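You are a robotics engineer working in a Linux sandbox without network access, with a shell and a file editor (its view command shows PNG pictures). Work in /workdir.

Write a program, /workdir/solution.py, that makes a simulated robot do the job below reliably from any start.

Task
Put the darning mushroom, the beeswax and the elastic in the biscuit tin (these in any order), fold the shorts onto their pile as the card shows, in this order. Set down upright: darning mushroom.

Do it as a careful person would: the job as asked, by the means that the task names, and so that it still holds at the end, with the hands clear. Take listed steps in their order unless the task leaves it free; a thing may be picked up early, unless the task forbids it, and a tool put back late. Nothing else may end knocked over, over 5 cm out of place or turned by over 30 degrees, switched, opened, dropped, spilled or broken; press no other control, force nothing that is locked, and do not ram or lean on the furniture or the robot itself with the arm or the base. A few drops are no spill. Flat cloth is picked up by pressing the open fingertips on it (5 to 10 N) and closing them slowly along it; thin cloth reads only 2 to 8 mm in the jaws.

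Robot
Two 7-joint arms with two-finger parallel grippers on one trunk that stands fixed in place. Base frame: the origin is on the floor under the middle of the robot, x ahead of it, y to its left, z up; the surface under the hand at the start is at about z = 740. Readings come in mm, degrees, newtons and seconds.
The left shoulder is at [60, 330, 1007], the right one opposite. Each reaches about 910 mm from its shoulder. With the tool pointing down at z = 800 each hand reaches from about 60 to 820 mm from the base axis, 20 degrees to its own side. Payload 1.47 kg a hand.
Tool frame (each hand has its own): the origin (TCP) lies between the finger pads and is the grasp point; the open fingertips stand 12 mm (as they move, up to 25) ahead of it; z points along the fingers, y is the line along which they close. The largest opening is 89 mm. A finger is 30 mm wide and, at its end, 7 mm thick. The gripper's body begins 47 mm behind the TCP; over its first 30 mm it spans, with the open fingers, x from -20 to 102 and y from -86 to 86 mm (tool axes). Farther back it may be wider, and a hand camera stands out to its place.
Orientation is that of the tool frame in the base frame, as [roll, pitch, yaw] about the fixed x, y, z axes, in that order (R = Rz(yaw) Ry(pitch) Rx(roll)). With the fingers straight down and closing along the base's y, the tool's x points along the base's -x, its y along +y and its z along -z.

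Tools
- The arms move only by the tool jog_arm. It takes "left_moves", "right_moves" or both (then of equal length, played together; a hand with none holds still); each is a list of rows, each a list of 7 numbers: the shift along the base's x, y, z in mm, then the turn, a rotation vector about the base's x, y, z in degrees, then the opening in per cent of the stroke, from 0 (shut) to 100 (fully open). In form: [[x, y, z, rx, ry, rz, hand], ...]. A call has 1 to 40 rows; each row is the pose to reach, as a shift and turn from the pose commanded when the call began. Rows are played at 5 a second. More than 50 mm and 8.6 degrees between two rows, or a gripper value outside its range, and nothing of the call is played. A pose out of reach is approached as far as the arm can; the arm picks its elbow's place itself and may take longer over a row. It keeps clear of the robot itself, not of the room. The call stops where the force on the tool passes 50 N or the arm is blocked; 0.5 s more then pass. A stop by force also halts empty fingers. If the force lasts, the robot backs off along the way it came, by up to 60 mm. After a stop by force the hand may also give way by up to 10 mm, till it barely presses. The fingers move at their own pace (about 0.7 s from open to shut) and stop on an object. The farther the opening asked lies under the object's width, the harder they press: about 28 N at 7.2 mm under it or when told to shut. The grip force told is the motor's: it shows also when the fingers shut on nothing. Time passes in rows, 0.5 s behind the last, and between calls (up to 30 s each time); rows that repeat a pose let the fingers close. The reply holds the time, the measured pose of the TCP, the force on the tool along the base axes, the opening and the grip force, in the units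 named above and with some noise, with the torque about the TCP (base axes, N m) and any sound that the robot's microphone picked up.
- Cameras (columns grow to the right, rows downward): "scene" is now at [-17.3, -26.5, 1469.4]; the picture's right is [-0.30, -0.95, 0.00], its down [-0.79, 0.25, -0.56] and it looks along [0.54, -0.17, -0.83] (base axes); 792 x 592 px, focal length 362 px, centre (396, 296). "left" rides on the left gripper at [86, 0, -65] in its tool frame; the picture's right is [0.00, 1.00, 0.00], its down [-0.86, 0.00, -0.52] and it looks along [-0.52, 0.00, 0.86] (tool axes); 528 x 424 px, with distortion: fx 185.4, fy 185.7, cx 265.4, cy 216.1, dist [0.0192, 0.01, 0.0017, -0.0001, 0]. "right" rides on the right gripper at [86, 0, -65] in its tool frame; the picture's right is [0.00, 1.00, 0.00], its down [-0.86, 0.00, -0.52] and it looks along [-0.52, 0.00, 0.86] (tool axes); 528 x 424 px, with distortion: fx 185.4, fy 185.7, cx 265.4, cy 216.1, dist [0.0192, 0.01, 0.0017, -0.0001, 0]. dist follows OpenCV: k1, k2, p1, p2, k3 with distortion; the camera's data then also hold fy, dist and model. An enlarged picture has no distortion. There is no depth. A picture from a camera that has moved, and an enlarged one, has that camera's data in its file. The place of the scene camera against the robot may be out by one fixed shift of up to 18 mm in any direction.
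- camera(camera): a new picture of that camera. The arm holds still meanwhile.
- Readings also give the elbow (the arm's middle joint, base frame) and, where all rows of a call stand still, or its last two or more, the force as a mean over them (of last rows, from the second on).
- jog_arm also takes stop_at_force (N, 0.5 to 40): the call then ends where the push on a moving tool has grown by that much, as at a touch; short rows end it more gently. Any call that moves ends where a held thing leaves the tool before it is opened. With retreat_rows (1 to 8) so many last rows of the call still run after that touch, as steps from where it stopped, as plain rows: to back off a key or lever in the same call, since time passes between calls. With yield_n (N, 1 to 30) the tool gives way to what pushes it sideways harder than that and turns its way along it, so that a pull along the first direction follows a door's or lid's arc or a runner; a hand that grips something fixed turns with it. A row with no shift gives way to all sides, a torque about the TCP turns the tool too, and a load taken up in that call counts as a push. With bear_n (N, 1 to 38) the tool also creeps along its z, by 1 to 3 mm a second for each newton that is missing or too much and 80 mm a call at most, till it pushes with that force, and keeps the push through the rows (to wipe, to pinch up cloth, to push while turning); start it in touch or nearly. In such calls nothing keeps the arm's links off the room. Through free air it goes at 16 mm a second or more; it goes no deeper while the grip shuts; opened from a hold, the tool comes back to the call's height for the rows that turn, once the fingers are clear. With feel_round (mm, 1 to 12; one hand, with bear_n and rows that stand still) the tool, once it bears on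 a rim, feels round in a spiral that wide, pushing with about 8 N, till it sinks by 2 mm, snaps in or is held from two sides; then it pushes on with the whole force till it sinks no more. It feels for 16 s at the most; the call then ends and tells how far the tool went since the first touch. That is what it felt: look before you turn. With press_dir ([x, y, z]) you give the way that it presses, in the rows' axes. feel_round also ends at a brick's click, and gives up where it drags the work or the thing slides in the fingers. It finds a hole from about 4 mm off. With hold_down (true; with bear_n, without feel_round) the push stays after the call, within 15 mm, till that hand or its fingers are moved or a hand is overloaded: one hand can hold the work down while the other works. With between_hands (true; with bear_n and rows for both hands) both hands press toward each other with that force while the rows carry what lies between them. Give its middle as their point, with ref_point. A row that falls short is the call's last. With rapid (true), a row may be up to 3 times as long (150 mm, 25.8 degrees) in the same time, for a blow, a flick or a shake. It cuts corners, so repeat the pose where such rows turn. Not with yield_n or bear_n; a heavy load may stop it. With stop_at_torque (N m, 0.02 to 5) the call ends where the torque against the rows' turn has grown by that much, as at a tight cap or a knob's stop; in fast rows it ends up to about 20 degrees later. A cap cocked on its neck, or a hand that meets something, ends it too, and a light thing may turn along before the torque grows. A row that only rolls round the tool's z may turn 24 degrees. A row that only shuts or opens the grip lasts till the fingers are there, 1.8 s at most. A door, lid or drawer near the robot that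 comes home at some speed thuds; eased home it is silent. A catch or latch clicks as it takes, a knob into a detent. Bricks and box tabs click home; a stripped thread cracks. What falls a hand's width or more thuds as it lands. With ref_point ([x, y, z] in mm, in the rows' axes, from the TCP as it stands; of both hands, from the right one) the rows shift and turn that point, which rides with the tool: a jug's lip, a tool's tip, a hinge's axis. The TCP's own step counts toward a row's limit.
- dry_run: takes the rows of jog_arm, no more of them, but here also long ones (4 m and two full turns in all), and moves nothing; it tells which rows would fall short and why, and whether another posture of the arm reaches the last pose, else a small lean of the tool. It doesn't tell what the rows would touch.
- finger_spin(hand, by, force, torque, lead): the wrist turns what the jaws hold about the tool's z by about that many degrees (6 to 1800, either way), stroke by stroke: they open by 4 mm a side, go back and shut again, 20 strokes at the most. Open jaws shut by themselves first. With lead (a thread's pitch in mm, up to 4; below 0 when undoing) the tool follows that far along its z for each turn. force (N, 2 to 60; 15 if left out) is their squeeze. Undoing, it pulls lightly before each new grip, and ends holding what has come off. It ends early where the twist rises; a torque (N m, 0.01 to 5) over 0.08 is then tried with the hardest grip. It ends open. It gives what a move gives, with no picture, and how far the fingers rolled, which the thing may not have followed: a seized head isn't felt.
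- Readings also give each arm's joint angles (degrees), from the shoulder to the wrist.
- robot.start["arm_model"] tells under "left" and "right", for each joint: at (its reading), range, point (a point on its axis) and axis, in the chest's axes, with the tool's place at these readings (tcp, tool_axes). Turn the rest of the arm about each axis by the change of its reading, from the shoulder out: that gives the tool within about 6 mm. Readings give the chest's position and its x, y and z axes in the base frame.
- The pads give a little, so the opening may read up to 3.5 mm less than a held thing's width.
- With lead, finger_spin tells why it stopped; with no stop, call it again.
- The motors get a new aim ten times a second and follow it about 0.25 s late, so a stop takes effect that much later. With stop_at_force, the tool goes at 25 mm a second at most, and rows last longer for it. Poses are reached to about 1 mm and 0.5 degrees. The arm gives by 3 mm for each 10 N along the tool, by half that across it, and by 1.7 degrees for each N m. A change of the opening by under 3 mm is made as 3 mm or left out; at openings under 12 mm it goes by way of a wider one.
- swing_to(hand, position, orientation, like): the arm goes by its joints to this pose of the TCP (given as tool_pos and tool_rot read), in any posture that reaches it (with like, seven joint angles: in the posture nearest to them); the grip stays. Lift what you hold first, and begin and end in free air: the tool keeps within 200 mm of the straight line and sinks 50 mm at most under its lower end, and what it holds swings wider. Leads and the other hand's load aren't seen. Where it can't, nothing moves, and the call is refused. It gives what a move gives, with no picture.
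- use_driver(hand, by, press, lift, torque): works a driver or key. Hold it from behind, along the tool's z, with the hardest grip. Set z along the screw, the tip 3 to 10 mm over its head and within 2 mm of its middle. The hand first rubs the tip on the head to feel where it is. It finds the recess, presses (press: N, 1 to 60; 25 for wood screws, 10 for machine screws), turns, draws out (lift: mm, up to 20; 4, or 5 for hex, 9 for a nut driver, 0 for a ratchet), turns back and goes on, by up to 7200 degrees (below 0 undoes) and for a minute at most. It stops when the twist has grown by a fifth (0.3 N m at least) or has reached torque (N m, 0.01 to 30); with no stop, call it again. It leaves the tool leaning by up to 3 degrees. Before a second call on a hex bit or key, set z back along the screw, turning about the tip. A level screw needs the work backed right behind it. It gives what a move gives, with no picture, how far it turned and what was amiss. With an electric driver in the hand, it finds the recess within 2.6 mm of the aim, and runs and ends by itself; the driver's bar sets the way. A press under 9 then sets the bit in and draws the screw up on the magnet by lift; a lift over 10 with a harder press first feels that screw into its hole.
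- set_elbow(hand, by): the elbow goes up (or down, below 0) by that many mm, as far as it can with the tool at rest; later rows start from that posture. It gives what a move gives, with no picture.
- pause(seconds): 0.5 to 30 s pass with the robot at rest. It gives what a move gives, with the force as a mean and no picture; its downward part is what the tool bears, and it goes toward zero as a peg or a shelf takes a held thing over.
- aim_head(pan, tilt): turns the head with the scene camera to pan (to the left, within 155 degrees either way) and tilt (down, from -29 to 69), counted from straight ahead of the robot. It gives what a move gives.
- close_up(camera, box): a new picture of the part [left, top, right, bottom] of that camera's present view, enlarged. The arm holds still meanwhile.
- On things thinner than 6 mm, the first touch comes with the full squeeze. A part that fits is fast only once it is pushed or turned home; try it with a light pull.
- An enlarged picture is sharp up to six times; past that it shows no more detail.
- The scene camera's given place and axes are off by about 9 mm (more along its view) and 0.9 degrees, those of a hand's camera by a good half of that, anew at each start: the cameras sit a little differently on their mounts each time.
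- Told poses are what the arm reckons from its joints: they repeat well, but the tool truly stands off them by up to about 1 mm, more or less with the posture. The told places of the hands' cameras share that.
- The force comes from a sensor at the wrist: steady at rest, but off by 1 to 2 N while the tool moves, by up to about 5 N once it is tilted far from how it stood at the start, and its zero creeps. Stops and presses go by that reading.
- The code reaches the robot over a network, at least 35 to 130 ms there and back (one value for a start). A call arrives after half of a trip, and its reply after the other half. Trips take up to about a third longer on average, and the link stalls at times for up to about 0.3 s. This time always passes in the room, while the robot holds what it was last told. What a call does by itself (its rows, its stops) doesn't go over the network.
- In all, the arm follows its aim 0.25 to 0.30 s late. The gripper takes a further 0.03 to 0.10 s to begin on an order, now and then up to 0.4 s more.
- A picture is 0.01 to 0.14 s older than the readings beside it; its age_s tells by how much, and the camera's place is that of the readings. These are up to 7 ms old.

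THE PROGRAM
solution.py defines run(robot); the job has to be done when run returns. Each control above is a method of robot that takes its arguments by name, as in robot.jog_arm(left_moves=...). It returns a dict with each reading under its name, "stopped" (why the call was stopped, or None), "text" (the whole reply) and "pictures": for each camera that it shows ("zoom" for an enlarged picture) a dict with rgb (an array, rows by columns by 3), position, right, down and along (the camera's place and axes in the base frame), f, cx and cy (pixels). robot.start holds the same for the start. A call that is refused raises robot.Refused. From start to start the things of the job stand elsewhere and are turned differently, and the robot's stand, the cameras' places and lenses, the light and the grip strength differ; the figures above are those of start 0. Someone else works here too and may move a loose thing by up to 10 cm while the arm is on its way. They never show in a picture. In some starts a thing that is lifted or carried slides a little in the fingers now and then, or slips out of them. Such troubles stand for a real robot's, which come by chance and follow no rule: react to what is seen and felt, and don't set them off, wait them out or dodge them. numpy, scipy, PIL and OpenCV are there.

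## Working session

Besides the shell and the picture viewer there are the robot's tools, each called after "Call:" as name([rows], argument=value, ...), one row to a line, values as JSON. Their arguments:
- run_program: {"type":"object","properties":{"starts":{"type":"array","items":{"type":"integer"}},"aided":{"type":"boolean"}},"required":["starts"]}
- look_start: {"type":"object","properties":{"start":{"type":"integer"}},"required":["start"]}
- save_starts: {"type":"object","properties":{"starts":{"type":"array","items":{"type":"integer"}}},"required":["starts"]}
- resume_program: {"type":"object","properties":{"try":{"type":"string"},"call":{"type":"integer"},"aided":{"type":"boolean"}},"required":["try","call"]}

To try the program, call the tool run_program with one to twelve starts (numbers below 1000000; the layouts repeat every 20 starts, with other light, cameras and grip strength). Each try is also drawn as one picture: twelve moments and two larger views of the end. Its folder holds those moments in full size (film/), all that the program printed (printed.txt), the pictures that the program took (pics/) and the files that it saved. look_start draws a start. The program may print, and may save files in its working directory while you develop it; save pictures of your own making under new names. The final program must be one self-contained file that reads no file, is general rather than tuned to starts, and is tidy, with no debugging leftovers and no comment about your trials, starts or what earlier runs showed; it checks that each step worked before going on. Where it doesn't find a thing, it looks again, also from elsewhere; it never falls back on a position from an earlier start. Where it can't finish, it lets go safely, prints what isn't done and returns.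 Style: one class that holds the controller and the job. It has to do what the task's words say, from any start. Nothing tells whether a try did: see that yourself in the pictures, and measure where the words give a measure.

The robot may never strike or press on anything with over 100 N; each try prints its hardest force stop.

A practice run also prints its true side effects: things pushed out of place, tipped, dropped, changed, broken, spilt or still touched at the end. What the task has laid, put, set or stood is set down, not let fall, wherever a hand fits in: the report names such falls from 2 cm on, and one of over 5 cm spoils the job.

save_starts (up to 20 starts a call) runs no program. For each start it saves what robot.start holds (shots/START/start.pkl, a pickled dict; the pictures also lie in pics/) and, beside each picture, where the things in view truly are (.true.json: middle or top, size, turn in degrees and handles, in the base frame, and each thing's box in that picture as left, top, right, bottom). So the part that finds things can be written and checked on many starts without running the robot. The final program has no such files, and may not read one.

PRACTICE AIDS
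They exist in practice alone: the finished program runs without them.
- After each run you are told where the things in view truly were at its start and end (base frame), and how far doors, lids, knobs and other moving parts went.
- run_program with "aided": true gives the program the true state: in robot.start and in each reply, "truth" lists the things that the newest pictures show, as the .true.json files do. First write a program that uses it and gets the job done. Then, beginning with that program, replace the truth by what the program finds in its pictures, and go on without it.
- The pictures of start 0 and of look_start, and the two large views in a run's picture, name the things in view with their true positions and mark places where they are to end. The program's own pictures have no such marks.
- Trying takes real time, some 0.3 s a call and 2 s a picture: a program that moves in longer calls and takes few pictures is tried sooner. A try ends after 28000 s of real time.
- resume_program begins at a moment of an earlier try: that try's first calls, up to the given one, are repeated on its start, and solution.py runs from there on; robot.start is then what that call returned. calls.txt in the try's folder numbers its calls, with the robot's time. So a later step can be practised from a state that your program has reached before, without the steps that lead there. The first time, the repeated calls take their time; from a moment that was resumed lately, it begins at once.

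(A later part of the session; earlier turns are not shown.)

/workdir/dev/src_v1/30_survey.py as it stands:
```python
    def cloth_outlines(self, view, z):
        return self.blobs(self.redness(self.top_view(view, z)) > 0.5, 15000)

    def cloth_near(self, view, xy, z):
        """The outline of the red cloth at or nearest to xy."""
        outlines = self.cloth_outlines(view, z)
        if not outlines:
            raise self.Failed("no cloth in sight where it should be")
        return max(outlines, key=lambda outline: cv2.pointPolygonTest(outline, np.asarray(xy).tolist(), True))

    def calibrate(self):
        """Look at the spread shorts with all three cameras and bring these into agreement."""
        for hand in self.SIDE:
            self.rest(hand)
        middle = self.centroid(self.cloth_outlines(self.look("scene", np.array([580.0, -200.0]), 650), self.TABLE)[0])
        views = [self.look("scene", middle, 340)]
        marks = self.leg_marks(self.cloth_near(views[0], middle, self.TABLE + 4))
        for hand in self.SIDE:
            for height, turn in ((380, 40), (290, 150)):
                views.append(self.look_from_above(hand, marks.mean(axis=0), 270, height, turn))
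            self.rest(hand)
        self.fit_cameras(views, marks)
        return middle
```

Call:
resume_program(try="039_start362", call=98, aided=true)

```text
start 362: the program ran to its end; ended at 208 s after 14 calls; force stops 0; side effects: none; picture: runs/049_start362/film.png
truly, at the start (base frame, mm): darning mushroom middle [488.0, 239.0, 768.0], turned 158.0 degrees; biscuit tin top [695.0, 105.0, 744.0], turned -90.0 degrees; beeswax middle [434.0, -74.0, 750.0], turned -160.0 degrees; elastic middle [474.0, 158.0, 753.0], turned 10.0 degrees; red shorts middle [659.0, -280.0, 743.0], its own corners (two of the hem, then the upper outer ends) [[478.0, -40.0, 748.0], [478.0, -520.0, 748.0], [842.0, -428.0, 748.0], [841.0, -136.0, 752.0]], the middle of its top edge [842.0, -280.0, 742.0], 100% lying open; biscuit tin middle [695.0, 105.0, 757.0], turned -90.0 degrees
truly, at the end (base frame, mm): darning mushroom middle [668.0, 132.0, 772.0], turned -80.0 degrees; biscuit tin top [695.0, 105.0, 744.0], turned -90.0 degrees; beeswax middle [664.0, 73.0, 754.0], turned -90.0 degrees; elastic middle [731.0, 92.0, 756.0], turned 142.0 degrees; red shorts middle [714.0, -692.0, 788.0], its own corners (two of the hem, then the upper outer ends) [[732.0, -750.0, 772.0], [748.0, -779.0, 778.0], [812.0, -769.0, 774.0], [803.0, -763.0, 800.0]], the middle of its top edge [854.0, -641.0, 788.0], 27% lying open; folded red shorts middle [727.0, -715.0, 763.0], turned -104.0 degrees; folded red shorts middle [715.0, -708.0, 747.0], turned -107.0 degrees
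VARIANT {'aside': 20, 'b': 100} lift [[-43,-87,-140],[-15,-83,-157],[3,-43,-186],[44,-30,-162],[51,76,-179]]
 over 0 aside 20 lean 48 hang [[-54,-136,818],[-36,-152,810],[53,-37,807]] laid [[-90,-149,772],[-68,-173,780],[-8,-148,775],[-20,-140,804],[2,-18,794]] 7.6
P7.6 7.6 7.6 7.6 ext [-222. -217.] [ 4. -2.] top 817.0 [[-90,-148,772],[-67,-173,778],[-7,-148,774],[-18,-144,800],[2,-14,788]]
```

```bash
cd /workdir && ls && wc -l src/*.py && cat src/00_head.py src/10_motion.py
```

```text
__pycache__
dev
pics
runs
shots
solution.py
src
start0
view
   70 src/00_head.py
  161 src/10_motion.py
  100 src/20_vision.py
   65 src/25_calib.py
   50 src/30_survey.py
   95 src/35_things.py
  154 src/40_stow.py
  135 src/50_fold.py
  105 src/55_pile.py
   59 src/60_run.py
  994 total
"""Put the mending things in the biscuit tin, then fold the shorts onto their pile."""
import cv2
import numpy as np
from scipy.ndimage import map_coordinates
from scipy.optimize import least_squares, minimize
from scipy.spatial.transform import Rotation


class Job:
    """Controller and job. Lengths are mm and angles degrees, in the base frame.

    A hand's pose is [x, y, z, yaw, lean_x, lean_y]: the tool points down, is turned by yaw,
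    and its fingertips lean toward (lean_x, lean_y) by that vector's length.
    A frame on the table is [x, y, yaw]; on the shorts its origin is the middle of the hem
    line, u runs to the waistband and v to their left.
    """

    class Failed(Exception):
        """A step that could not be done."""

    SIDE = {"left": 1, "right": -1}
    SHOULDER = {"left": np.array([60.0, 330.0, 1007.0]), "right": np.array([60.0, -330.0, 1007.0])}
    REST = {"left": (310, 470, 1010, 60, 0, 0), "right": (310, -600, 1010, -75, 0, 0)}
    SEARCH = ((480, 150), (480, 420), (680, 250), (420, -120))
    DOWN = np.diag([-1.0, 1.0, -1.0])
    STROKE = 88.8
    TIP = 23.0                      # nearly shut fingertips ahead of the TCP
    TABLE = 740.0
    PILE_TOP = 768.0
    TIN = np.array([160.0, 140.0])
    TIN_HEIGHT = 35.0
    TIN_FLOOR = 744.0
    HOVER = 840.0                   # the TCP with the fingertips clear of all that stands on the table
    # half: the base as a rounded box (half sides, radius); width: in the jaws;
    # tips: the fingertips' height over the base; home: the place in the tin's frame
    THINGS = {"beeswax": {"half": (18, 12, 2), "width": 28, "tips": 5, "home": (33, 34)},
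              "elastic": {"half": (0, 0, 22), "width": 44, "tips": 6, "home": (-42, 12)},
              "darning mushroom": {"half": (0, 0, 27.5), "width": 18, "tips": 29, "home": (25, -26)}}
    # The first fold; the left hand takes the hem's corner and the right one the waist's.
    # inset: the pinch from the cloth's edge; rise: the arc's extra height on the way up;
    # slack: what the arc lacks in width and height on the way down; hinge: its centre, right of the seam;
    # end: the fingertips' last height; clear: their lift after letting go; lean: at 0, 90, 130 and 180 degrees
    FIRST_FOLD = {"left": {"inset": 3, "rise": 8, "slack": (34, 38), "hinge": -5, "end": 12, "clear": 10,
                           "lean": (0, -35, -35, -24)},
                  "right": {"inset": 1, "rise": -3, "slack": (20, 17), "hinge": 0, "end": 14, "clear": 0,
                            "lean": (0, 0, 12, 20)}}
    # The second fold. pinch: its place from the waistband and from the long fold; gather: the opening before it;
    # hang: the cloth below the fingertips; over, aside: where the laying starts, beyond and right of its line;
    # end: the fingertips' last place, inside the pile's near edge, left of their line and over the pile
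    SECOND_FOLD = {"pinch": (197, 92), "gather": 64, "hang": 173, "over": 60, "aside": 48, "end": (18, 6, 22)}
    PATS = ((-183, -175, 0), (-188, -105, 0), (-175, -40, 0), (-130, -175, 90),
            (-75, -155, 90), (-30, -120, 90), (-55, -30, 90), (-125, -30, 90))
    MAP_ORIGIN = np.array([150.0, -1100.0])     # top views: one pixel a mm, columns along x
    MAP_SIZE = (900, 1750)

    def __init__(self, robot):
        self.robot = robot
        self.state = robot.start
        self.grip = {hand: 100.0 for hand in self.SIDE}
        self.lens = dict(robot.start["pictures"])
        self.mount = {}
        for hand in self.SIDE:
            picture, axes = self.lens[hand], self.tool_axes(hand)
            self.mount[hand] = (axes.T @ (picture["position"] - self.tcp(hand)),
                                axes.T @ self.picture_axes(picture))
        self.camera_error = {camera: np.zeros(6) for camera in self.lens}
        self.places = {}
        self.in_view = []
        self.undone = {}

    # ------------------------------------------------------------------ geometry

    @staticmethod
    def heading(angle):
        return np.array([np.cos(np.radians(angle)), np.sin(np.radians(angle))])

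    @staticmethod
    def bearing(vector):
        return np.degrees(np.arctan2(vector[1], vector[0]))

    @classmethod
    def to_base(cls, frame, points):
        axes = np.array([cls.heading(frame[2]), cls.heading(frame[2] + 90)])
        return np.asarray(frame[:2], float) + np.asarray(points, float) @ axes

    @classmethod
    def to_frame(cls, frame, points):
        axes = np.array([cls.heading(frame[2]), cls.heading(frame[2] + 90)])
        return (np.asarray(points, float) - np.asarray(frame[:2], float)) @ axes.T

    @classmethod
    def axes_of(cls, pose):
        lean = Rotation.from_rotvec([pose[5], -pose[4], 0], degrees=True)
        return (lean * Rotation.from_euler("z", pose[3], degrees=True)).as_matrix() @ cls.DOWN

    @classmethod
    def tip_pose(cls, xy, z, yaw, lean=(0, 0)):
        """The pose that puts the fingertips, rather than the TCP, at the given place."""
        pose = np.array([*xy, z, yaw, *lean], float)
        pose[:3] -= cls.TIP * cls.axes_of(pose)[:, 2]
        return pose

    @staticmethod
    def at_height(pose, z):
        return np.array([pose[0], pose[1], z, *pose[3:]], float)

    def azimuth(self, hand, point):
        return self.bearing(np.asarray(point[:2], float) - self.SHOULDER[hand][:2])

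    def wrist_yaw(self, hand, point, yaw, period=180):
        """The equivalent of yaw that keeps the last joint clear of its end at that point."""
        side, azimuth = self.SIDE[hand], self.azimuth(hand, point)
        return azimuth + side * (20 + (side * (yaw - azimuth) - 20) % period)

    def reach_left(self, hand, pose):
        """How much farther the arm could stretch at this pose."""
        along = self.axes_of(pose)[:, 2]
        to_flange = np.asarray(pose[:3], float) - 247 * along - self.SHOULDER[hand]
        axial = to_flange @ along
        return 649 - np.hypot(axial, np.linalg.norm(to_flange - axial * along) - 76)

    def lean_to_reach(self, hand, pose, direction=None, spare=25):
        """The least lean toward direction (else away from the shoulder) that reaches the pose."""
        toward = self.heading(self.azimuth(hand, pose) if direction is None else direction)
        for angle in range(0, 46, 3):
            if self.reach_left(hand, [*pose[:4], *(angle * toward)]) >= spare:
                break
        return angle * toward

    # ------------------------------------------------------------------ motion

    def tcp(self, hand):
        return np.array(self.state[hand + "_tool_pos"], float)

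    def tool_axes(self, hand):
        return Rotation.from_euler("xyz", self.state[hand + "_tool_rot"], degrees=True).as_matrix()

    def opening(self, hand):
        return self.state[hand + "_opening"]

    def pose(self, hand):
        place, axes = self.tcp(hand), self.tool_axes(hand)
        along = axes[:, 2]
        lean = np.degrees(np.arccos(min(1.0, -along[2]))) * self.heading(self.bearing(along))
        yaw = self.bearing((self.axes_of([0, 0, 0, 0, *lean]) @ self.DOWN).T @ -axes[:, 0])
        near = self.azimuth(hand, place) + self.SIDE[hand] * (self.state[hand + "_joint angles"][6] + 180)
        return np.array([*place, near + (yaw - near + 180) % 360 - 180, *lean])

    def arrived(self, hand, pose):
        turn = Rotation.from_matrix(self.axes_of(pose) @ self.tool_axes(hand).T).magnitude()
        return np.linalg.norm(self.tcp(hand) - pose[:3]) < 14 and np.degrees(turn) < 5

    def rows(self, hand, poses, grips):
        place, axes = self.tcp(hand), self.tool_axes(hand)
        return [[*(pose[:3] - place).tolist(),
                 *Rotation.from_matrix(self.axes_of(pose) @ axes.T).as_rotvec(degrees=True).tolist(),
                 float(grip)] for pose, grip in zip(poses, grips)]

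    def move(self, ways, step=40, **options):
        """Lead the hands together through {hand: poses}. Tells whether all of them arrived."""
        ways = {hand: np.vstack([self.pose(hand), way]) for hand, way in ways.items()}
        legs = np.max([np.maximum(np.linalg.norm(np.diff(way[:, :3], axis=0), axis=1) / step,
                                  np.linalg.norm(np.diff(way[:, 3:], axis=0), axis=1) / 7.5)
                       for way in ways.values()], axis=0)
        knots = np.concatenate([[0], np.cumsum(np.maximum(1, np.ceil(legs)))])
        ticks = np.arange(1, knots[-1] + 1)
        paths = {hand: np.column_stack([np.interp(ticks, knots, column) for column in way.T])
                 for hand, way in ways.items()}
        first = 0
        while first < len(ticks):
            turns = np.max([np.linalg.norm(path[first:first + 40, 3:] - path[first, 3:], axis=1)
                            for path in paths.values()], axis=0)
            last = first + int(np.argmax(np.append(turns > 150, True)))
            self.state = self.robot.jog_arm(
                **{hand + "_moves": self.rows(hand, path[first:last], [self.grip[hand]] * 40)
                   for hand, path in paths.items()}, **options)
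            if (self.state["stopped"] or "out of reach" in self.state["text"]
                    or not all(self.arrived(hand, path[last - 1]) for hand, path in paths.items())):
                return False
            first = last
        return True

    def go(self, hand, *poses, step=40):
        """Move one hand through free air. A stop that isn't by force is only a pause."""
        if self.move({hand: poses}, step):
            return
        blocked = np.linalg.norm(self.state[hand + "_contact_force"]) > 15
        if blocked or not (self.state["stopped"] and self.move({hand: poses[-1:]}, step)):
            raise self.Failed(f"the {hand} hand did not get to {np.round(poses[-1][:3])}")

    def swing(self, hand, pose, elbow_out=False):
        """Go to a pose high over the table, with the elbow up (or out) and the wrist unwound."""
        side, azimuth = self.SIDE[hand], self.azimuth(hand, pose)
        posture = [-side * azimuth, 10, 0, 110, 0, 60, side * (pose[3] - azimuth) - 180]
        if elbow_out:
            posture[:3] = posture[0] - 85, 40, 85 * side
        orientation = Rotation.from_matrix(self.axes_of(pose)).as_euler("xyz", degrees=True)
        try:
            self.state = self.robot.swing_to(hand=hand, position=[float(c) for c in pose[:3]],
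                                             orientation=orientation.tolist(),
                                             like=[float(a) for a in posture])
        except self.robot.Refused:
            self.go(hand, np.array(pose, float))

    def rise(self, hand, z):
        pose = self.pose(hand)
        if pose[2] < z - 5:
            self.move({hand: [self.at_height(pose, z)]})
        if self.state["stopped"] and self.tcp(hand)[2] < z - 5:
            self.move({hand: [self.at_height(pose, z)]})

    def rest(self, hand):
        if not self.arrived(hand, np.array(self.REST[hand], float)):
            self.rise(hand, self.TABLE + 200)
            self.swing(hand, self.REST[hand])

    def set_fingers(self, widths, rows=1, **options):
        """Open or shut the hands {hand: width} where they stand, evenly over so many rows."""
        moves = {}
        for hand, width in widths.items():
            target = float(np.clip(100 * width / self.STROKE, 0, 100))
            grips = np.linspace(self.grip[hand], target, rows + 1)[1:].tolist() + [target]
            moves[hand + "_moves"] = [[0.0] * 6 + [grip] for grip in grips]
            self.grip[hand] = target
        self.state = self.robot.jog_arm(**moves, **options)

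    def touch_down(self, hand, z, force=3, step=5):
        """Lower the hand toward the height z until it touches. Tells whether it did."""
        self.move({hand: [self.at_height(self.pose(hand), z)]}, step, stop_at_force=force)
        return bool(self.state["stopped"])
```

```bash
cd /workdir && cat src/50_fold.py src/55_pile.py src/60_run.py
```

```text
    # ------------------------------------------------------------------ leg on leg

    def pinch(self, poses, width, force, least):
        """Press the open fingertips {hand: pose} on the cloth and close them slowly along it.

        Tells whether each hand then holds at least that thickness; if not, they let go again.
        """
        for hand in poses:
            self.grip[hand] = 100 * width / self.STROKE
        if not self.move({hand: [self.at_height(pose, pose[2] + above) for above in (70, 22)]
                          for hand, pose in poses.items()}):
            raise self.Failed("the hands did not get over the cloth")
        if all(self.touch_down(hand, pose[2] - 15) for hand, pose in poses.items()):
            self.set_fingers(dict.fromkeys(poses, 0), rows=8, bear_n=force, press_dir=[0, 0, -1])
            self.set_fingers(dict.fromkeys(poses, 0))
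            if all(self.opening(hand) >= least for hand in poses):
                return True
            self.set_fingers(dict.fromkeys(poses, width), rows=6)
        for hand in poses:
            self.rise(hand, self.TABLE + 110)
        return False

    def lies_as_seen(self, hand, outline):
        """Tell from a hand's camera that no cloth has come out over this outline."""
        inside = cv2.fillPoly(np.zeros(self.MAP_SIZE[::-1], np.uint8), [(outline - self.MAP_ORIGIN).astype(np.int32)], 1)
        away = cv2.distanceTransform(1 - inside, cv2.DIST_L2, 5)
        red = self.redness(self.top_view(self.look(hand, self.centroid(outline), 300), self.TABLE + 8)) > 0.5
        return np.count_nonzero(red & (away > 12) & (away < 40) & self.disc(self.tcp(hand)[:2], 300)) < 1200

    def fit_outline(self, view, shape, guess, shift, turn):
        """The frame near guess that lays the right half of the spread shorts' shape on the cloth's edge."""
        tangents = np.roll(shape, -5, axis=0) - np.roll(shape, 5, axis=0)
        normals = tangents[:, ::-1] * [1, -1] / np.linalg.norm(tangents, axis=1, keepdims=True)
        normals *= np.sign(cv2.contourArea(shape.astype(np.float32), True))
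        points, normals = (values[shape[:, 1] < -30][::6] for values in (shape, normals))

        def score(frame, image, gap):
            inside, outside = (self.to_base(frame, points + side * gap * normals) - self.MAP_ORIGIN for side in (-1, 1))
            return np.mean(np.maximum(0, map_coordinates(image, inside.T[::-1], order=1)
                                      - map_coordinates(image, outside.T[::-1], order=1)))

        field = self.redness(self.top_view(view, self.TABLE + 5))
        coarse, fine = (cv2.GaussianBlur(field, (0, 0), sigma) for sigma in (3.5, 2))
        steps = np.arange(-shift, shift + 1, 5)
        best = max((guess + (dx, dy, angle) for dx in steps for dy in steps for angle in range(-turn, turn + 1, 2)),
                   key=lambda frame: score(frame, coarse, 6))
        fit = minimize(lambda frame: -score(frame, fine, 2.5), best, method="Nelder-Mead",
                       options={"initial_simplex": best + np.vstack([np.zeros(3), np.diag([3, 3, 1])]), "xatol": 0.1})
        return fit.x if score(fit.x, field, 5) > 0.2 else guess

    @staticmethod
    def left_corners(shape):
        """For each hand, the place (u, v) on the shorts' left edge that it takes."""
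        places = {"left": 30, "right": shape[abs(shape[:, 1]) < 40, 0].max() - 22}
        return {hand: (u, abs(shape[abs(shape[:, 0] - u) < 4, 1]).max()) for hand, u in places.items()}

    def take_left_edge(self):
        """Pinch the spread shorts at both left corners. Gives their frame and shape."""
        for deeper in (0, 4, 8):
            outline = self.find_shorts()[1]
            frame, shape = self.garment_frame(outline)
            pinches = {}
            for hand, (u, v) in self.left_corners(shape).items():
                xy = self.to_base(frame, [u, v - self.FIRST_FOLD[hand]["inset"] - deeper])
                lean = self.lean_to_reach(hand, self.tip_pose(xy, self.TABLE + 73, frame[2]), frame[2], spare=45)
                pinches[hand] = self.tip_pose(xy, self.TABLE + 3, frame[2], lean)
                above = self.at_height(pinches[hand], self.TABLE + 170)
                above[0] -= 40 * (hand == "right")
                self.swing(hand, above, elbow_out=hand == "left")
            if self.lies_as_seen("left", outline) and self.pinch(pinches, 45, force=7, least=1.2):
                return frame, shape
        raise self.Failed("the shorts' left corners could not be taken")

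    def working_place(self, frame, length):
        """Where to draw the shorts, so that both arms reach over their right half; short of the tin."""
        waist = self.to_base(frame, [length, 0])
        waist += [np.clip(760 - waist[0], -85, -25), np.clip(-60 - waist[1], 30, 230)]
        goal = np.array([*(waist - length * self.heading(-14)), -14])
        if "tin" in self.places:
            corners = self.to_base(self.places["tin"], self.TIN / 2 * [[1, 1], [1, -1], [-1, 1], [-1, -1]])
            goal[:2] = self.to_base(goal, [0, min(0, self.to_frame(goal, corners)[:, 1].min() - 15)])
        return goal

    def fold_leg_on_leg(self):
        """Lift the left edge, draw the shorts along by it and lay it over. Gives their frame and spread shape."""
        frame, shape = self.take_left_edge()
        corners, yaw = self.left_corners(shape), frame[2]
        length = shape[abs(shape[:, 1]) < 40, 0].max()

        def held(hand, axis, angle, v, height):
            """The hand's pose with its fingertips at v and height, the left half turned by angle."""
            xy = self.to_base(axis, [corners[hand][0], v])
            sideways = np.interp(angle, [0, 90, 130, 180], self.FIRST_FOLD[hand]["lean"]) * self.heading(axis[2] + 90)
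            for forward in range(0, 46, 3):
                pose = self.tip_pose(xy, self.TABLE + 4 + height, yaw, sideways + forward * self.heading(axis[2]))
                if self.reach_left(hand, pose) >= 25:
                    break
            return pose

        def rising(hand, axis, angle):
            radius = corners[hand][1] - 14
            return held(hand, axis, angle, *(self.heading(angle) * (radius, radius + self.FIRST_FOLD[hand]["rise"])))

        def falling(hand, axis, angle):
            arc = self.FIRST_FOLD[hand]
            v, height = self.heading(angle) * (corners[hand][1] - np.add(arc["slack"], (arc["hinge"], 0)))
            return held(hand, axis, angle, v - arc["hinge"], max(height, arc["end"]))

        goal = self.working_place(frame, length)
        start = np.array([*self.to_base(frame, [0, 15]), frame[2]])
        stages = ((15, 0.15), (30, 0.4), (45, 0.7), (58, 0.95), (72, 1), (90, 1))
        self.move_cloth({hand: [rising(hand, start + part * (goal - start), angle) for angle, part in stages]
                         for hand in corners}, step=25)
        view = self.look("scene", self.to_base(goal, [length / 2, -110]), 280)
        frame = self.fit_outline(view, shape, goal + [0, -25, 6], 55, 12)
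        self.move_cloth({hand: [rising(hand, frame, 86)] + [falling(hand, frame, angle) for angle in range(90, 181, 15)]
                         for hand in corners}, step=20)
        self.set_fingers(dict.fromkeys(corners, 30), rows=3)
        outward = np.append(45 * self.heading(frame[2] - 90), np.zeros(4))
        freed = {hand: self.pose(hand) + [0, 0, self.FIRST_FOLD[hand]["clear"], 0, 0, 0] for hand in corners}
        self.move({hand: [pose, pose + outward] for hand, pose in freed.items()}, step=20)
        for hand in ("right", "left"):
            self.rise(hand, self.TABLE + 110)
        self.go("left", self.pose("left") + [0, 150, 100, 0, 0, 0])
        self.rest("left")
        return frame, shape

    def move_cloth(self, ways, step):
        """Lead the hands that hold the shorts through {hand: poses}, and check that they still do."""
        arrived = self.move(ways, step)
        if any(self.opening(hand) < 0.8 for hand in ways):
            raise self.Failed("the shorts slipped out of the fingers")
        if not arrived:
            raise self.Failed("the hands were stopped on their way with the shorts")

    # ------------------------------------------------------------------ hems in behind, onto the pile

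    def pile_frame(self, outline):
        """The frame of folded shorts, at the waistband's corner on the long fold, and their outline in it."""
        corners = cv2.boxPoints(cv2.minAreaRect(outline))
        notch = min(corners, key=lambda corner: cv2.pointPolygonTest(outline, corner.tolist(), True))
        yaw = self.bearing(notch - corners.mean(axis=0)) + 45
        sides = [self.bearing(side) for side in corners - np.roll(corners, 1, axis=0)]
        frame = np.array([*corners.mean(axis=0), max(sides, key=lambda side: np.cos(np.radians(side - yaw)))])
        for _ in range(3):
            u, v = self.to_frame(frame, outline).T
            fold = (v > v.max() - 25) & (u > u.min() + 30) & (u < u.max() - 30)
            band = (u > u.max() - 25) & (v > v.max() - 115) & (v < v.max() - 30)
            slope, offset = np.polyfit(u[fold], v[fold], 1)
            top = np.median(u[band])
            frame = np.array([*self.to_base(frame, [top, offset + slope * top]), frame[2] + np.degrees(np.arctan(slope))])
        return frame, self.to_frame(frame, outline)

    def find_pile(self, shorts):
        """The pile's frame and shape. The halved shorts, with their middle at shorts, are passed over."""
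        for camera, xy in (("scene", (600, -600)), ("right", (600, -620)), ("right", (480, -750)), ("right", (740, -550))):
            xy = np.array(xy, float)
            view = self.look(camera, xy, 450) if camera == "scene" else self.look_from_above(camera, xy, 360, 400)
            for outline in self.cloth_outlines(view, self.PILE_TOP):
                if 30000 < cv2.contourArea(outline) < 70000 and np.linalg.norm(self.centroid(outline) - shorts) > 220:
                    return self.pile_frame(self.cloth_from_above(self.centroid(outline), self.PILE_TOP, 220, 330, 90)[1])
        raise self.Failed("the pile is not to be seen")

    def measure_halved(self, frame, shape):
        """The frame of the halved shorts, at the waistband's corner on the long fold, and their outline."""
        length = shape[abs(shape[:, 1]) < 40, 0].max()
        view, outline = self.cloth_from_above(self.to_base(frame, [length / 2, -110]), self.TABLE + 12, 260, 400, 110)
        frame = self.fit_outline(view, shape, frame, 20, 4)
        u, v = self.to_frame(frame, outline).T
        if abs(np.ptp(u) - length) > 45 or abs(np.ptp(v) - np.ptp(shape[:, 1]) / 2) > 45:
            raise self.Failed("the legs do not lie on each other")
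        seam = np.median(v[(abs(u - 0.68 * length) < 0.2 * length) & (v > v.max() - 65)])
        waist = np.median(u[(u > u.max() - 25) & (abs(v + 65) < 35)])
        return np.array([*self.to_base(frame, [waist, seam]), frame[2]]), outline

    def take_middle(self, frame, shape, turn):
        """Pinch all layers of the halved shorts on the line of the second fold, with the hand turned so."""
        for wider in (0, 6, 12):
            corner, outline = self.measure_halved(frame, shape)
            xy = self.to_base(corner, np.negative(self.SECOND_FOLD["pinch"]))
            pinch = self.tip_pose(xy, self.TABLE + 8, corner[2] + turn)
            self.swing("right", self.at_height(pinch, self.TABLE + 150))
            if (self.lies_as_seen("right", outline)
                    and self.pinch({"right": pinch}, self.SECOND_FOLD["gather"] + wider, force=8, least=5.5)):
                return pinch
        raise self.Failed("the halved shorts could not be taken")

    def fold_onto_pile(self, frame, shape, pile, pile_shape):
        """Lift the halved shorts by the line of the second fold and lay them on the pile, hems underneath."""
        fold = self.SECOND_FOLD
        hang, (inside, left, last) = fold["hang"], fold["end"]
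        turn = self.wrist_yaw("right", self.to_base(pile, [0, -100]), pile[2] - 90) - pile[2]

        def held(u, aside, height, lean):
            """The hand's pose over the pile, leaning toward the waistband that much or as its reach demands."""
            xy = self.to_base(pile, [u, left - fold["pinch"][1] - aside])
            for forward in range(int(lean), 50, 2):
                pose = self.tip_pose(xy, self.PILE_TOP + height, pile[2] + turn, forward * self.heading(pile[2]))
                if self.reach_left("right", pose) >= 15:
                    break
            return pose

        near_edge = pile_shape[(pile_shape[:, 0] < pile_shape[:, 0].min() + 30) & (abs(pile_shape[:, 1] + 100) < 70), 0]
        end = np.median(near_edge) + inside
        over = next((u for u in range(fold["over"], 0, -5) if np.hypot(*held(u, fold["aside"], hang + 45, 0)[4:]) < 42), 0)
        span = min(over - end, hang + 20)
        arc = [held(over - span * np.sin(np.radians(angle)), fold["aside"] * (1 - angle / 90),
                    max(hang * np.cos(np.radians(angle)), last), np.interp(angle, [0, 60], [0, 42]))
               for angle in range(0, 91, 10)]
        pinch = self.take_middle(frame, shape, turn)
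        self.move_cloth({"right": [self.at_height(pinch, self.PILE_TOP + hang + 60)]}, step=20)
        self.move_cloth({"right": [held(over, fold["aside"], hang + 45, 0)]}, step=25)
        self.state = self.robot.pause(seconds=2)
        self.move_cloth({"right": arc + [held(end, 0, last, 42)]}, step=15)
        self.set_fingers({"right": 25}, rows=3)
        back = self.pose("right") - np.append(45 * self.tool_axes("right")[:, 2], np.zeros(3))
        self.go("right", back, self.at_height(back, back[2] + 60), step=20)
        self.rise("right", self.PILE_TOP + 130)

    def pat_down(self, pile):
        """Press the folded shorts lightly, at spots (u, v, the hand's turn) along their edges."""
        self.grip["right"] = 45
        for index, (u, v, turn) in enumerate(self.PATS):
            xy = self.to_base(pile, [u, v])
            pose = self.tip_pose(xy, self.PILE_TOP + 50, self.wrist_yaw("right", xy, pile[2] + turn))
            pose = self.tip_pose(xy, self.PILE_TOP + 50, pose[3], self.lean_to_reach("right", pose))
            if index == 0:
                self.swing("right", self.at_height(pose, pose[2] + 60))
            self.go("right", pose)
            self.touch_down("right", pose[2] - 55)
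            self.rise("right", pose[2])

    def check_pile(self, pile, pile_shape):
        """See that the folded shorts keep within the pile's edges."""
        outline = self.cloth_from_above(self.to_base(pile, pile_shape.mean(axis=0)), self.PILE_TOP + 15, 220, 370, 90)[1]
        shape = self.to_frame(pile, outline)
        beyond = max(*(shape.max(axis=0) - pile_shape.max(axis=0)), *(pile_shape.min(axis=0) - shape.min(axis=0)))
        if beyond > 20:
            raise self.Failed(f"they stick out over the pile by {beyond:.0f} mm")

    # ------------------------------------------------------------------ the job

    def let_go(self):
        """Set down what the hands hold, open them and take them out of the way."""
        holding = [hand for hand in self.SIDE if self.grip[hand] == 0]
        for hand in holding:
            if self.opening(hand) > 0.8:
                self.touch_down(hand, self.TABLE)
            self.set_fingers({hand: self.opening(hand) + 20}, rows=3)
        for hand in self.SIDE:
            self.rest(hand)

    def attempt(self, task, step, *arguments):
        """Give the step's result. Where it fails, let go and take down that the task isn't done."""
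        try:
            return step(*arguments)
        except (self.Failed, self.robot.Refused) as trouble:
            self.undone[task] = trouble
            self.clear_hands()
            return None

    def clear_hands(self):
        try:
            self.let_go()
        except (self.Failed, self.robot.Refused) as trouble:
            self.undone["clearing the hands"] = trouble

    def find_tin(self):
        """Bring the cameras into agreement and find the tin. Gives the shorts' outline."""
        shorts = self.calibrate()
        self.note(self.look("scene", self.centroid(shorts) + [-30, 400], 380))
        self.locate("tin")
        return shorts

    def fold_shorts(self):
        frame, shape = self.fold_leg_on_leg()
        self.rest("right")
        pile, pile_shape = self.find_pile(self.to_base(frame, self.centroid(shape) - [0, 110]))
        self.fold_onto_pile(frame, shape, pile, pile_shape)
        self.pat_down(pile)
        self.check_pile(pile, pile_shape)

    def run(self):
        shorts = self.attempt("filling the tin", self.find_tin)
        if shorts is not None:
            for name in 2 * list(self.THINGS):
                self.undone.pop(f"putting the {name} in the tin", None)
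                self.attempt(f"putting the {name} in the tin", self.stow, name, shorts)
        self.attempt("folding the shorts onto their pile", self.fold_shorts)
        self.clear_hands()
        for task, trouble in self.undone.items():
            print(f"Not done: {task} ({trouble}).")
        if not self.undone:
            print("Done: the things are in the tin and the shorts lie folded on their pile.")


def run(robot):
    Job(robot).run()
```

```bash
cd /workdir && cat src/20_vision.py src/25_calib.py src/30_survey.py
```

```text
    # ------------------------------------------------------------------ cameras

    @staticmethod
    def picture_axes(picture):
        return np.column_stack([picture["right"], picture["down"], picture["along"]])

    def projection(self, view, error=None):
        """The 3 x 4 matrix of an undistorted view, corrected by its camera's mounting error."""
        error = self.camera_error[view["camera"]] if error is None else error
        axes = self.picture_axes(view)
        place = view["position"] + axes @ error[:3]
        axes = axes @ Rotation.from_rotvec(error[3:], degrees=True).as_matrix()
        lens = np.array([[view["f"], 0, view["cx"] - 0.5], [0, view["f"], view["cy"] - 0.5], [0, 0, 1]])
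        return lens @ np.column_stack([axes.T, -axes.T @ place])

    def project(self, view, points, error=None):
        matrix = self.projection(view, error)
        image = np.asarray(points, float) @ matrix[:, :3].T + matrix[:, 3]
        return image[..., :2] / np.maximum(image[..., 2:], 1e-3)

    def look(self, camera, xy, radius):
        """An enlarged view of the table round xy."""
        lens = dict(self.lens[camera], camera=camera)
        if camera in self.mount:
            axes = self.tool_axes(camera)
            lens["position"] = self.tcp(camera) + axes @ self.mount[camera][0]
            lens["right"], lens["down"], lens["along"] = (axes @ self.mount[camera][1]).T
        rim = [[*(xy + radius * self.heading(angle)), z]
               for angle in range(0, 360, 20) for z in (self.TABLE, self.TABLE + 40)]
        pixels, size = self.project(lens, rim), np.array(lens["rgb"].shape[1::-1])
        low = np.clip(pixels.min(axis=0), 0, size - 40)
        high = np.clip(pixels.max(axis=0), low + 40, size)
        reply = self.robot.close_up(camera=camera, box=[int(edge) for edge in (*low, *high)])
        view = dict(reply["pictures"]["zoom"], camera=camera)
        self.balance(view, xy, radius)
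        return view

    def look_from_above(self, hand, xy, radius, height, turn=35):
        """Bring the hand's camera over xy, as near as the arm allows, and look.

        The hand is turned inward by turn from the direction in which the arm points.
        """
        outward = self.heading(self.azimuth(hand, xy))
        yaw = self.bearing(outward) + self.SIDE[hand] * turn
        for short in range(0, 600, 10):
            pose = np.array([0, 0, 0, yaw, *(min(short / 5, 32) * outward - 16 * self.heading(yaw))])
            camera = np.append(xy - 0.1 * height * self.heading(yaw) - short * outward, self.TABLE + height)
            pose[:3] = camera - self.axes_of(pose) @ self.mount[hand][0]
            if self.reach_left(hand, pose) >= 25:
                break
        self.rise(hand, min(pose[2], self.TABLE + 170))
        if self.opening(hand) < 85:
            self.set_fingers({hand: self.STROKE})
        self.swing(hand, pose)
        return self.look(hand, xy, radius)

    def top_view(self, view, z, image=None):
        """The view as seen from straight above, true to scale at the height z."""
        matrix = self.projection(view)
        plane = np.column_stack([matrix[:, 0], matrix[:, 1], matrix @ [*self.MAP_ORIGIN, z, 1]])
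        top = cv2.warpPerspective(view["colour"] if image is None else image, plane, self.MAP_SIZE,
                                  flags=cv2.INTER_LINEAR | cv2.WARP_INVERSE_MAP)
        depth = np.add.outer(plane[2, 1] * np.arange(self.MAP_SIZE[1]), plane[2, 0] * np.arange(self.MAP_SIZE[0]))
        top[depth + plane[2, 2] < 1] = 0
        return top

    def disc(self, xy, radius):
        mask = np.zeros(self.MAP_SIZE[::-1], np.uint8)
        cv2.circle(mask, [int(c) for c in xy - self.MAP_ORIGIN], int(radius), 1, -1)
        return mask > 0

    def balance(self, view, xy, radius):
        """Give the view its colours relative to the table top's, which becomes (1, 1, 1)."""
        rgb = cv2.GaussianBlur(np.asarray(view["rgb"], np.float32), (0, 0), 0.7)
        samples = self.top_view(view, self.TABLE, rgb)[self.disc(xy, radius)][::7]
        samples = samples[samples[:, 1] > 0]
        if len(samples) < 100:
            samples = rgb.reshape(-1, 3)
        bright = samples[samples[:, 1] >= 0.7 * np.percentile(samples[:, 1], 90)]
        view["colour"] = rgb / np.maximum(np.median(bright, axis=0), 1)

    @staticmethod
    def redness(colour):
        """1 on the red cloth, 0 on the table."""
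        red, green, blue = np.moveaxis(colour, -1, 0)
        level = np.clip(((red - green) / (red + green + 0.05) - 0.1) / 0.2, 0, 1)
        return level * (blue > 0.95 * green)

    def blobs(self, mask, least):
        """Outlines (base xy) of a top view mask's patches of at least that area, largest first."""
        mask = cv2.morphologyEx(mask.astype(np.uint8), cv2.MORPH_OPEN, np.ones((3, 3), np.uint8))
        contours = cv2.findContours(mask, cv2.RETR_EXTERNAL, cv2.CHAIN_APPROX_NONE)[0]
        contours = sorted((c for c in contours if cv2.contourArea(c) >= least), key=cv2.contourArea, reverse=True)
        return [(c[:, 0] + self.MAP_ORIGIN).astype(np.float32) for c in contours]

    @staticmethod
    def centroid(outline):
        moments = cv2.moments(np.asarray(outline, np.float32))
        return np.array([moments["m10"], moments["m01"]]) / moments["m00"]

    def fit_cameras(self, views, marks):
        """Find each camera's mounting error from the cloth corners that the views share.

        The marks are corners in the top view of the first view.
        """
        z, half, search = self.TABLE + 4, 22, 45
        tops = [self.top_view(view, z, self.redness(view["colour"]) + 1) for view in views]
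        sightings = []
        for index, mark in enumerate(marks):
            column, row = (mark - self.MAP_ORIGIN).astype(int)
            patch = cv2.getRectSubPix(tops[0], (2 * half + 1,) * 2, (float(column), float(row)))
            for view, top in zip(views, tops):
                window = cv2.getRectSubPix(top, (2 * (half + search) + 1,) * 2, (float(column), float(row)))
                misfit, _, place, _ = cv2.minMaxLoc(cv2.matchTemplate(window, patch, cv2.TM_SQDIFF))
                if misfit < 0.025 * patch.size:
                    sightings.append((index, view, self.project(view, [*(mark + place - search), z])))
        cameras = list(self.camera_error)
        spread = np.array([[14] * 3 + [0.8] * 3 if camera == "scene" else [4] * 3 + [0.45] * 3
                           for camera in cameras])

        def misfits(unknown):
            errors, points = unknown[:18].reshape(3, 6), unknown[18:].reshape(-1, 3)
            terms = [(errors / spread).ravel(), (points[:, 2] - z) / 1.5, (points[:, :2] - marks).ravel() / 100]
            for index, view, pixel in sightings:
                seen = self.project(view, points[index], errors[cameras.index(view["camera"])])
                distance = (points[index] - view["position"]) @ view["along"]
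                terms.append((seen - pixel) * distance / view["f"] / 0.8)
            return np.concatenate(terms)

        start = np.concatenate([np.zeros(18), np.column_stack([marks, np.full(len(marks), z)]).ravel()])
        solution = least_squares(misfits, start, loss="soft_l1", f_scale=2.0, max_nfev=40).x
        for camera, error in zip(cameras, solution[:18].reshape(3, 6)):
            if sum(view["camera"] == camera for _, view, _ in sightings) >= 4:
                self.camera_error[camera] = error

    def garment_frame(self, outline):
        """The frame of spread-out shorts, and their outline in it."""
        corners = cv2.boxPoints(cv2.minAreaRect(outline))
        sides = sorted(zip(corners, np.roll(corners, -1, axis=0)), key=lambda s: -np.linalg.norm(s[1] - s[0]))

        def gap(side):
            return -sum(cv2.pointPolygonTest(outline, corner.tolist(), True) for corner in side)

        first, second = min(sides[:2], key=gap)
        middle = (first + second) / 2
        frame = np.array([*middle, self.bearing(corners.mean(axis=0) - middle)])
        for _ in range(2):
            shape = self.to_frame(frame, outline)
            hem = shape[(shape[:, 0] < 12) & (abs(shape[:, 1]) > 60) & (abs(shape[:, 1]) < 0.85 * shape[:, 1].max())]
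            slope, offset = np.polyfit(hem[:, 1], hem[:, 0], 1)
            sideways = self.centroid(shape)[1]
            frame = np.array([*self.to_base(frame, [offset, sideways]), frame[2] - np.degrees(np.arctan(slope))])
        return frame, self.to_frame(frame, outline)

    def leg_marks(self, outline):
        """The hems' corners, the crotch and the outer bends of the legs."""
        frame, shape = self.garment_frame(outline)
        marks = []
        for side in (1, -1):
            u, v = shape[:, 0], side * shape[:, 1]
            marks += [np.argmax(v - u), np.argmin(np.where(v > 0, u + v, np.inf)),
                      np.argmax(np.where(u < 0.45 * u.max(), v + 0.4 * u, -np.inf))]
        marks.append(np.argmax(np.where((abs(v) < 30) & (u < 0.7 * u.max()), u, -np.inf)))
        return outline[marks].astype(float)


    def cloth_outlines(self, view, z):
        """The outlines of the pieces of red cloth that lie wholly in the view, largest first."""
        size = np.array(view["rgb"].shape[1::-1])
        return [outline for outline in self.blobs(self.redness(self.top_view(view, z)) > 0.5, 15000)
                if (abs(self.project(view, np.insert(outline, 2, z, axis=1)) - size / 2) < size / 2 - 3).all()]

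    def cloth_near(self, view, xy, z):
        """The outline of the red cloth at xy or near it, else None."""
        near = [(cv2.pointPolygonTest(outline, np.asarray(xy).tolist(), True), outline)
                for outline in self.cloth_outlines(view, z)]
        inside, outline = max(near, key=lambda pair: pair[0], default=(-np.inf, None))
        return outline if inside > -100 else None

    def cloth_from_above(self, xy, z, radius, height, turn):
        """The right hand's view of the cloth at xy, and the cloth's outline."""
        for wider, other_turn in ((0, turn), (70, 45), (140, 120)):
            view = self.look_from_above("right", xy, radius + wider, height + wider / 2, other_turn)
            outline = self.cloth_near(view, xy, z)
            if outline is not None:
                return view, outline
        raise self.Failed(f"no cloth is to be seen near {np.round(xy)}")

    def find_shorts(self):
        """The head's view of the spread shorts, and their outline. The hands get out of the way first."""
        for hand in self.SIDE:
            self.rest(hand)
        for pan in (None, -10, -40, 20):
            if pan is not None:
                self.state = self.robot.aim_head(pan=pan, tilt=55)
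                self.lens["scene"] = self.robot.camera(camera="scene")["pictures"]["scene"]
            outlines = self.cloth_outlines(self.look("scene", np.array([580.0, -200.0]), 650), self.TABLE)
            if outlines and cv2.contourArea(outlines[0]) > 90000:
                middle = self.centroid(outlines[0])
                view = self.look("scene", middle, 360)
                outline = self.cloth_near(view, middle, self.TABLE + 4)
                if outline is not None:
                    return view, outline
        raise self.Failed("no spread-out shorts are to be seen")

    def calibrate(self):
        """Look at the spread shorts with all three cameras and bring these into agreement."""
        view, outline = self.find_shorts()
        views, marks = [view], self.leg_marks(outline)
        for hand in self.SIDE:
            for height, turn in ((380, 40), (290, 150)):
                views.append(self.look_from_above(hand, marks.mean(axis=0), 270, height, turn))
            self.rest(hand)
        self.fit_cameras(views, marks)
        return self.cloth_near(view, marks.mean(axis=0), self.TABLE + 4)
```

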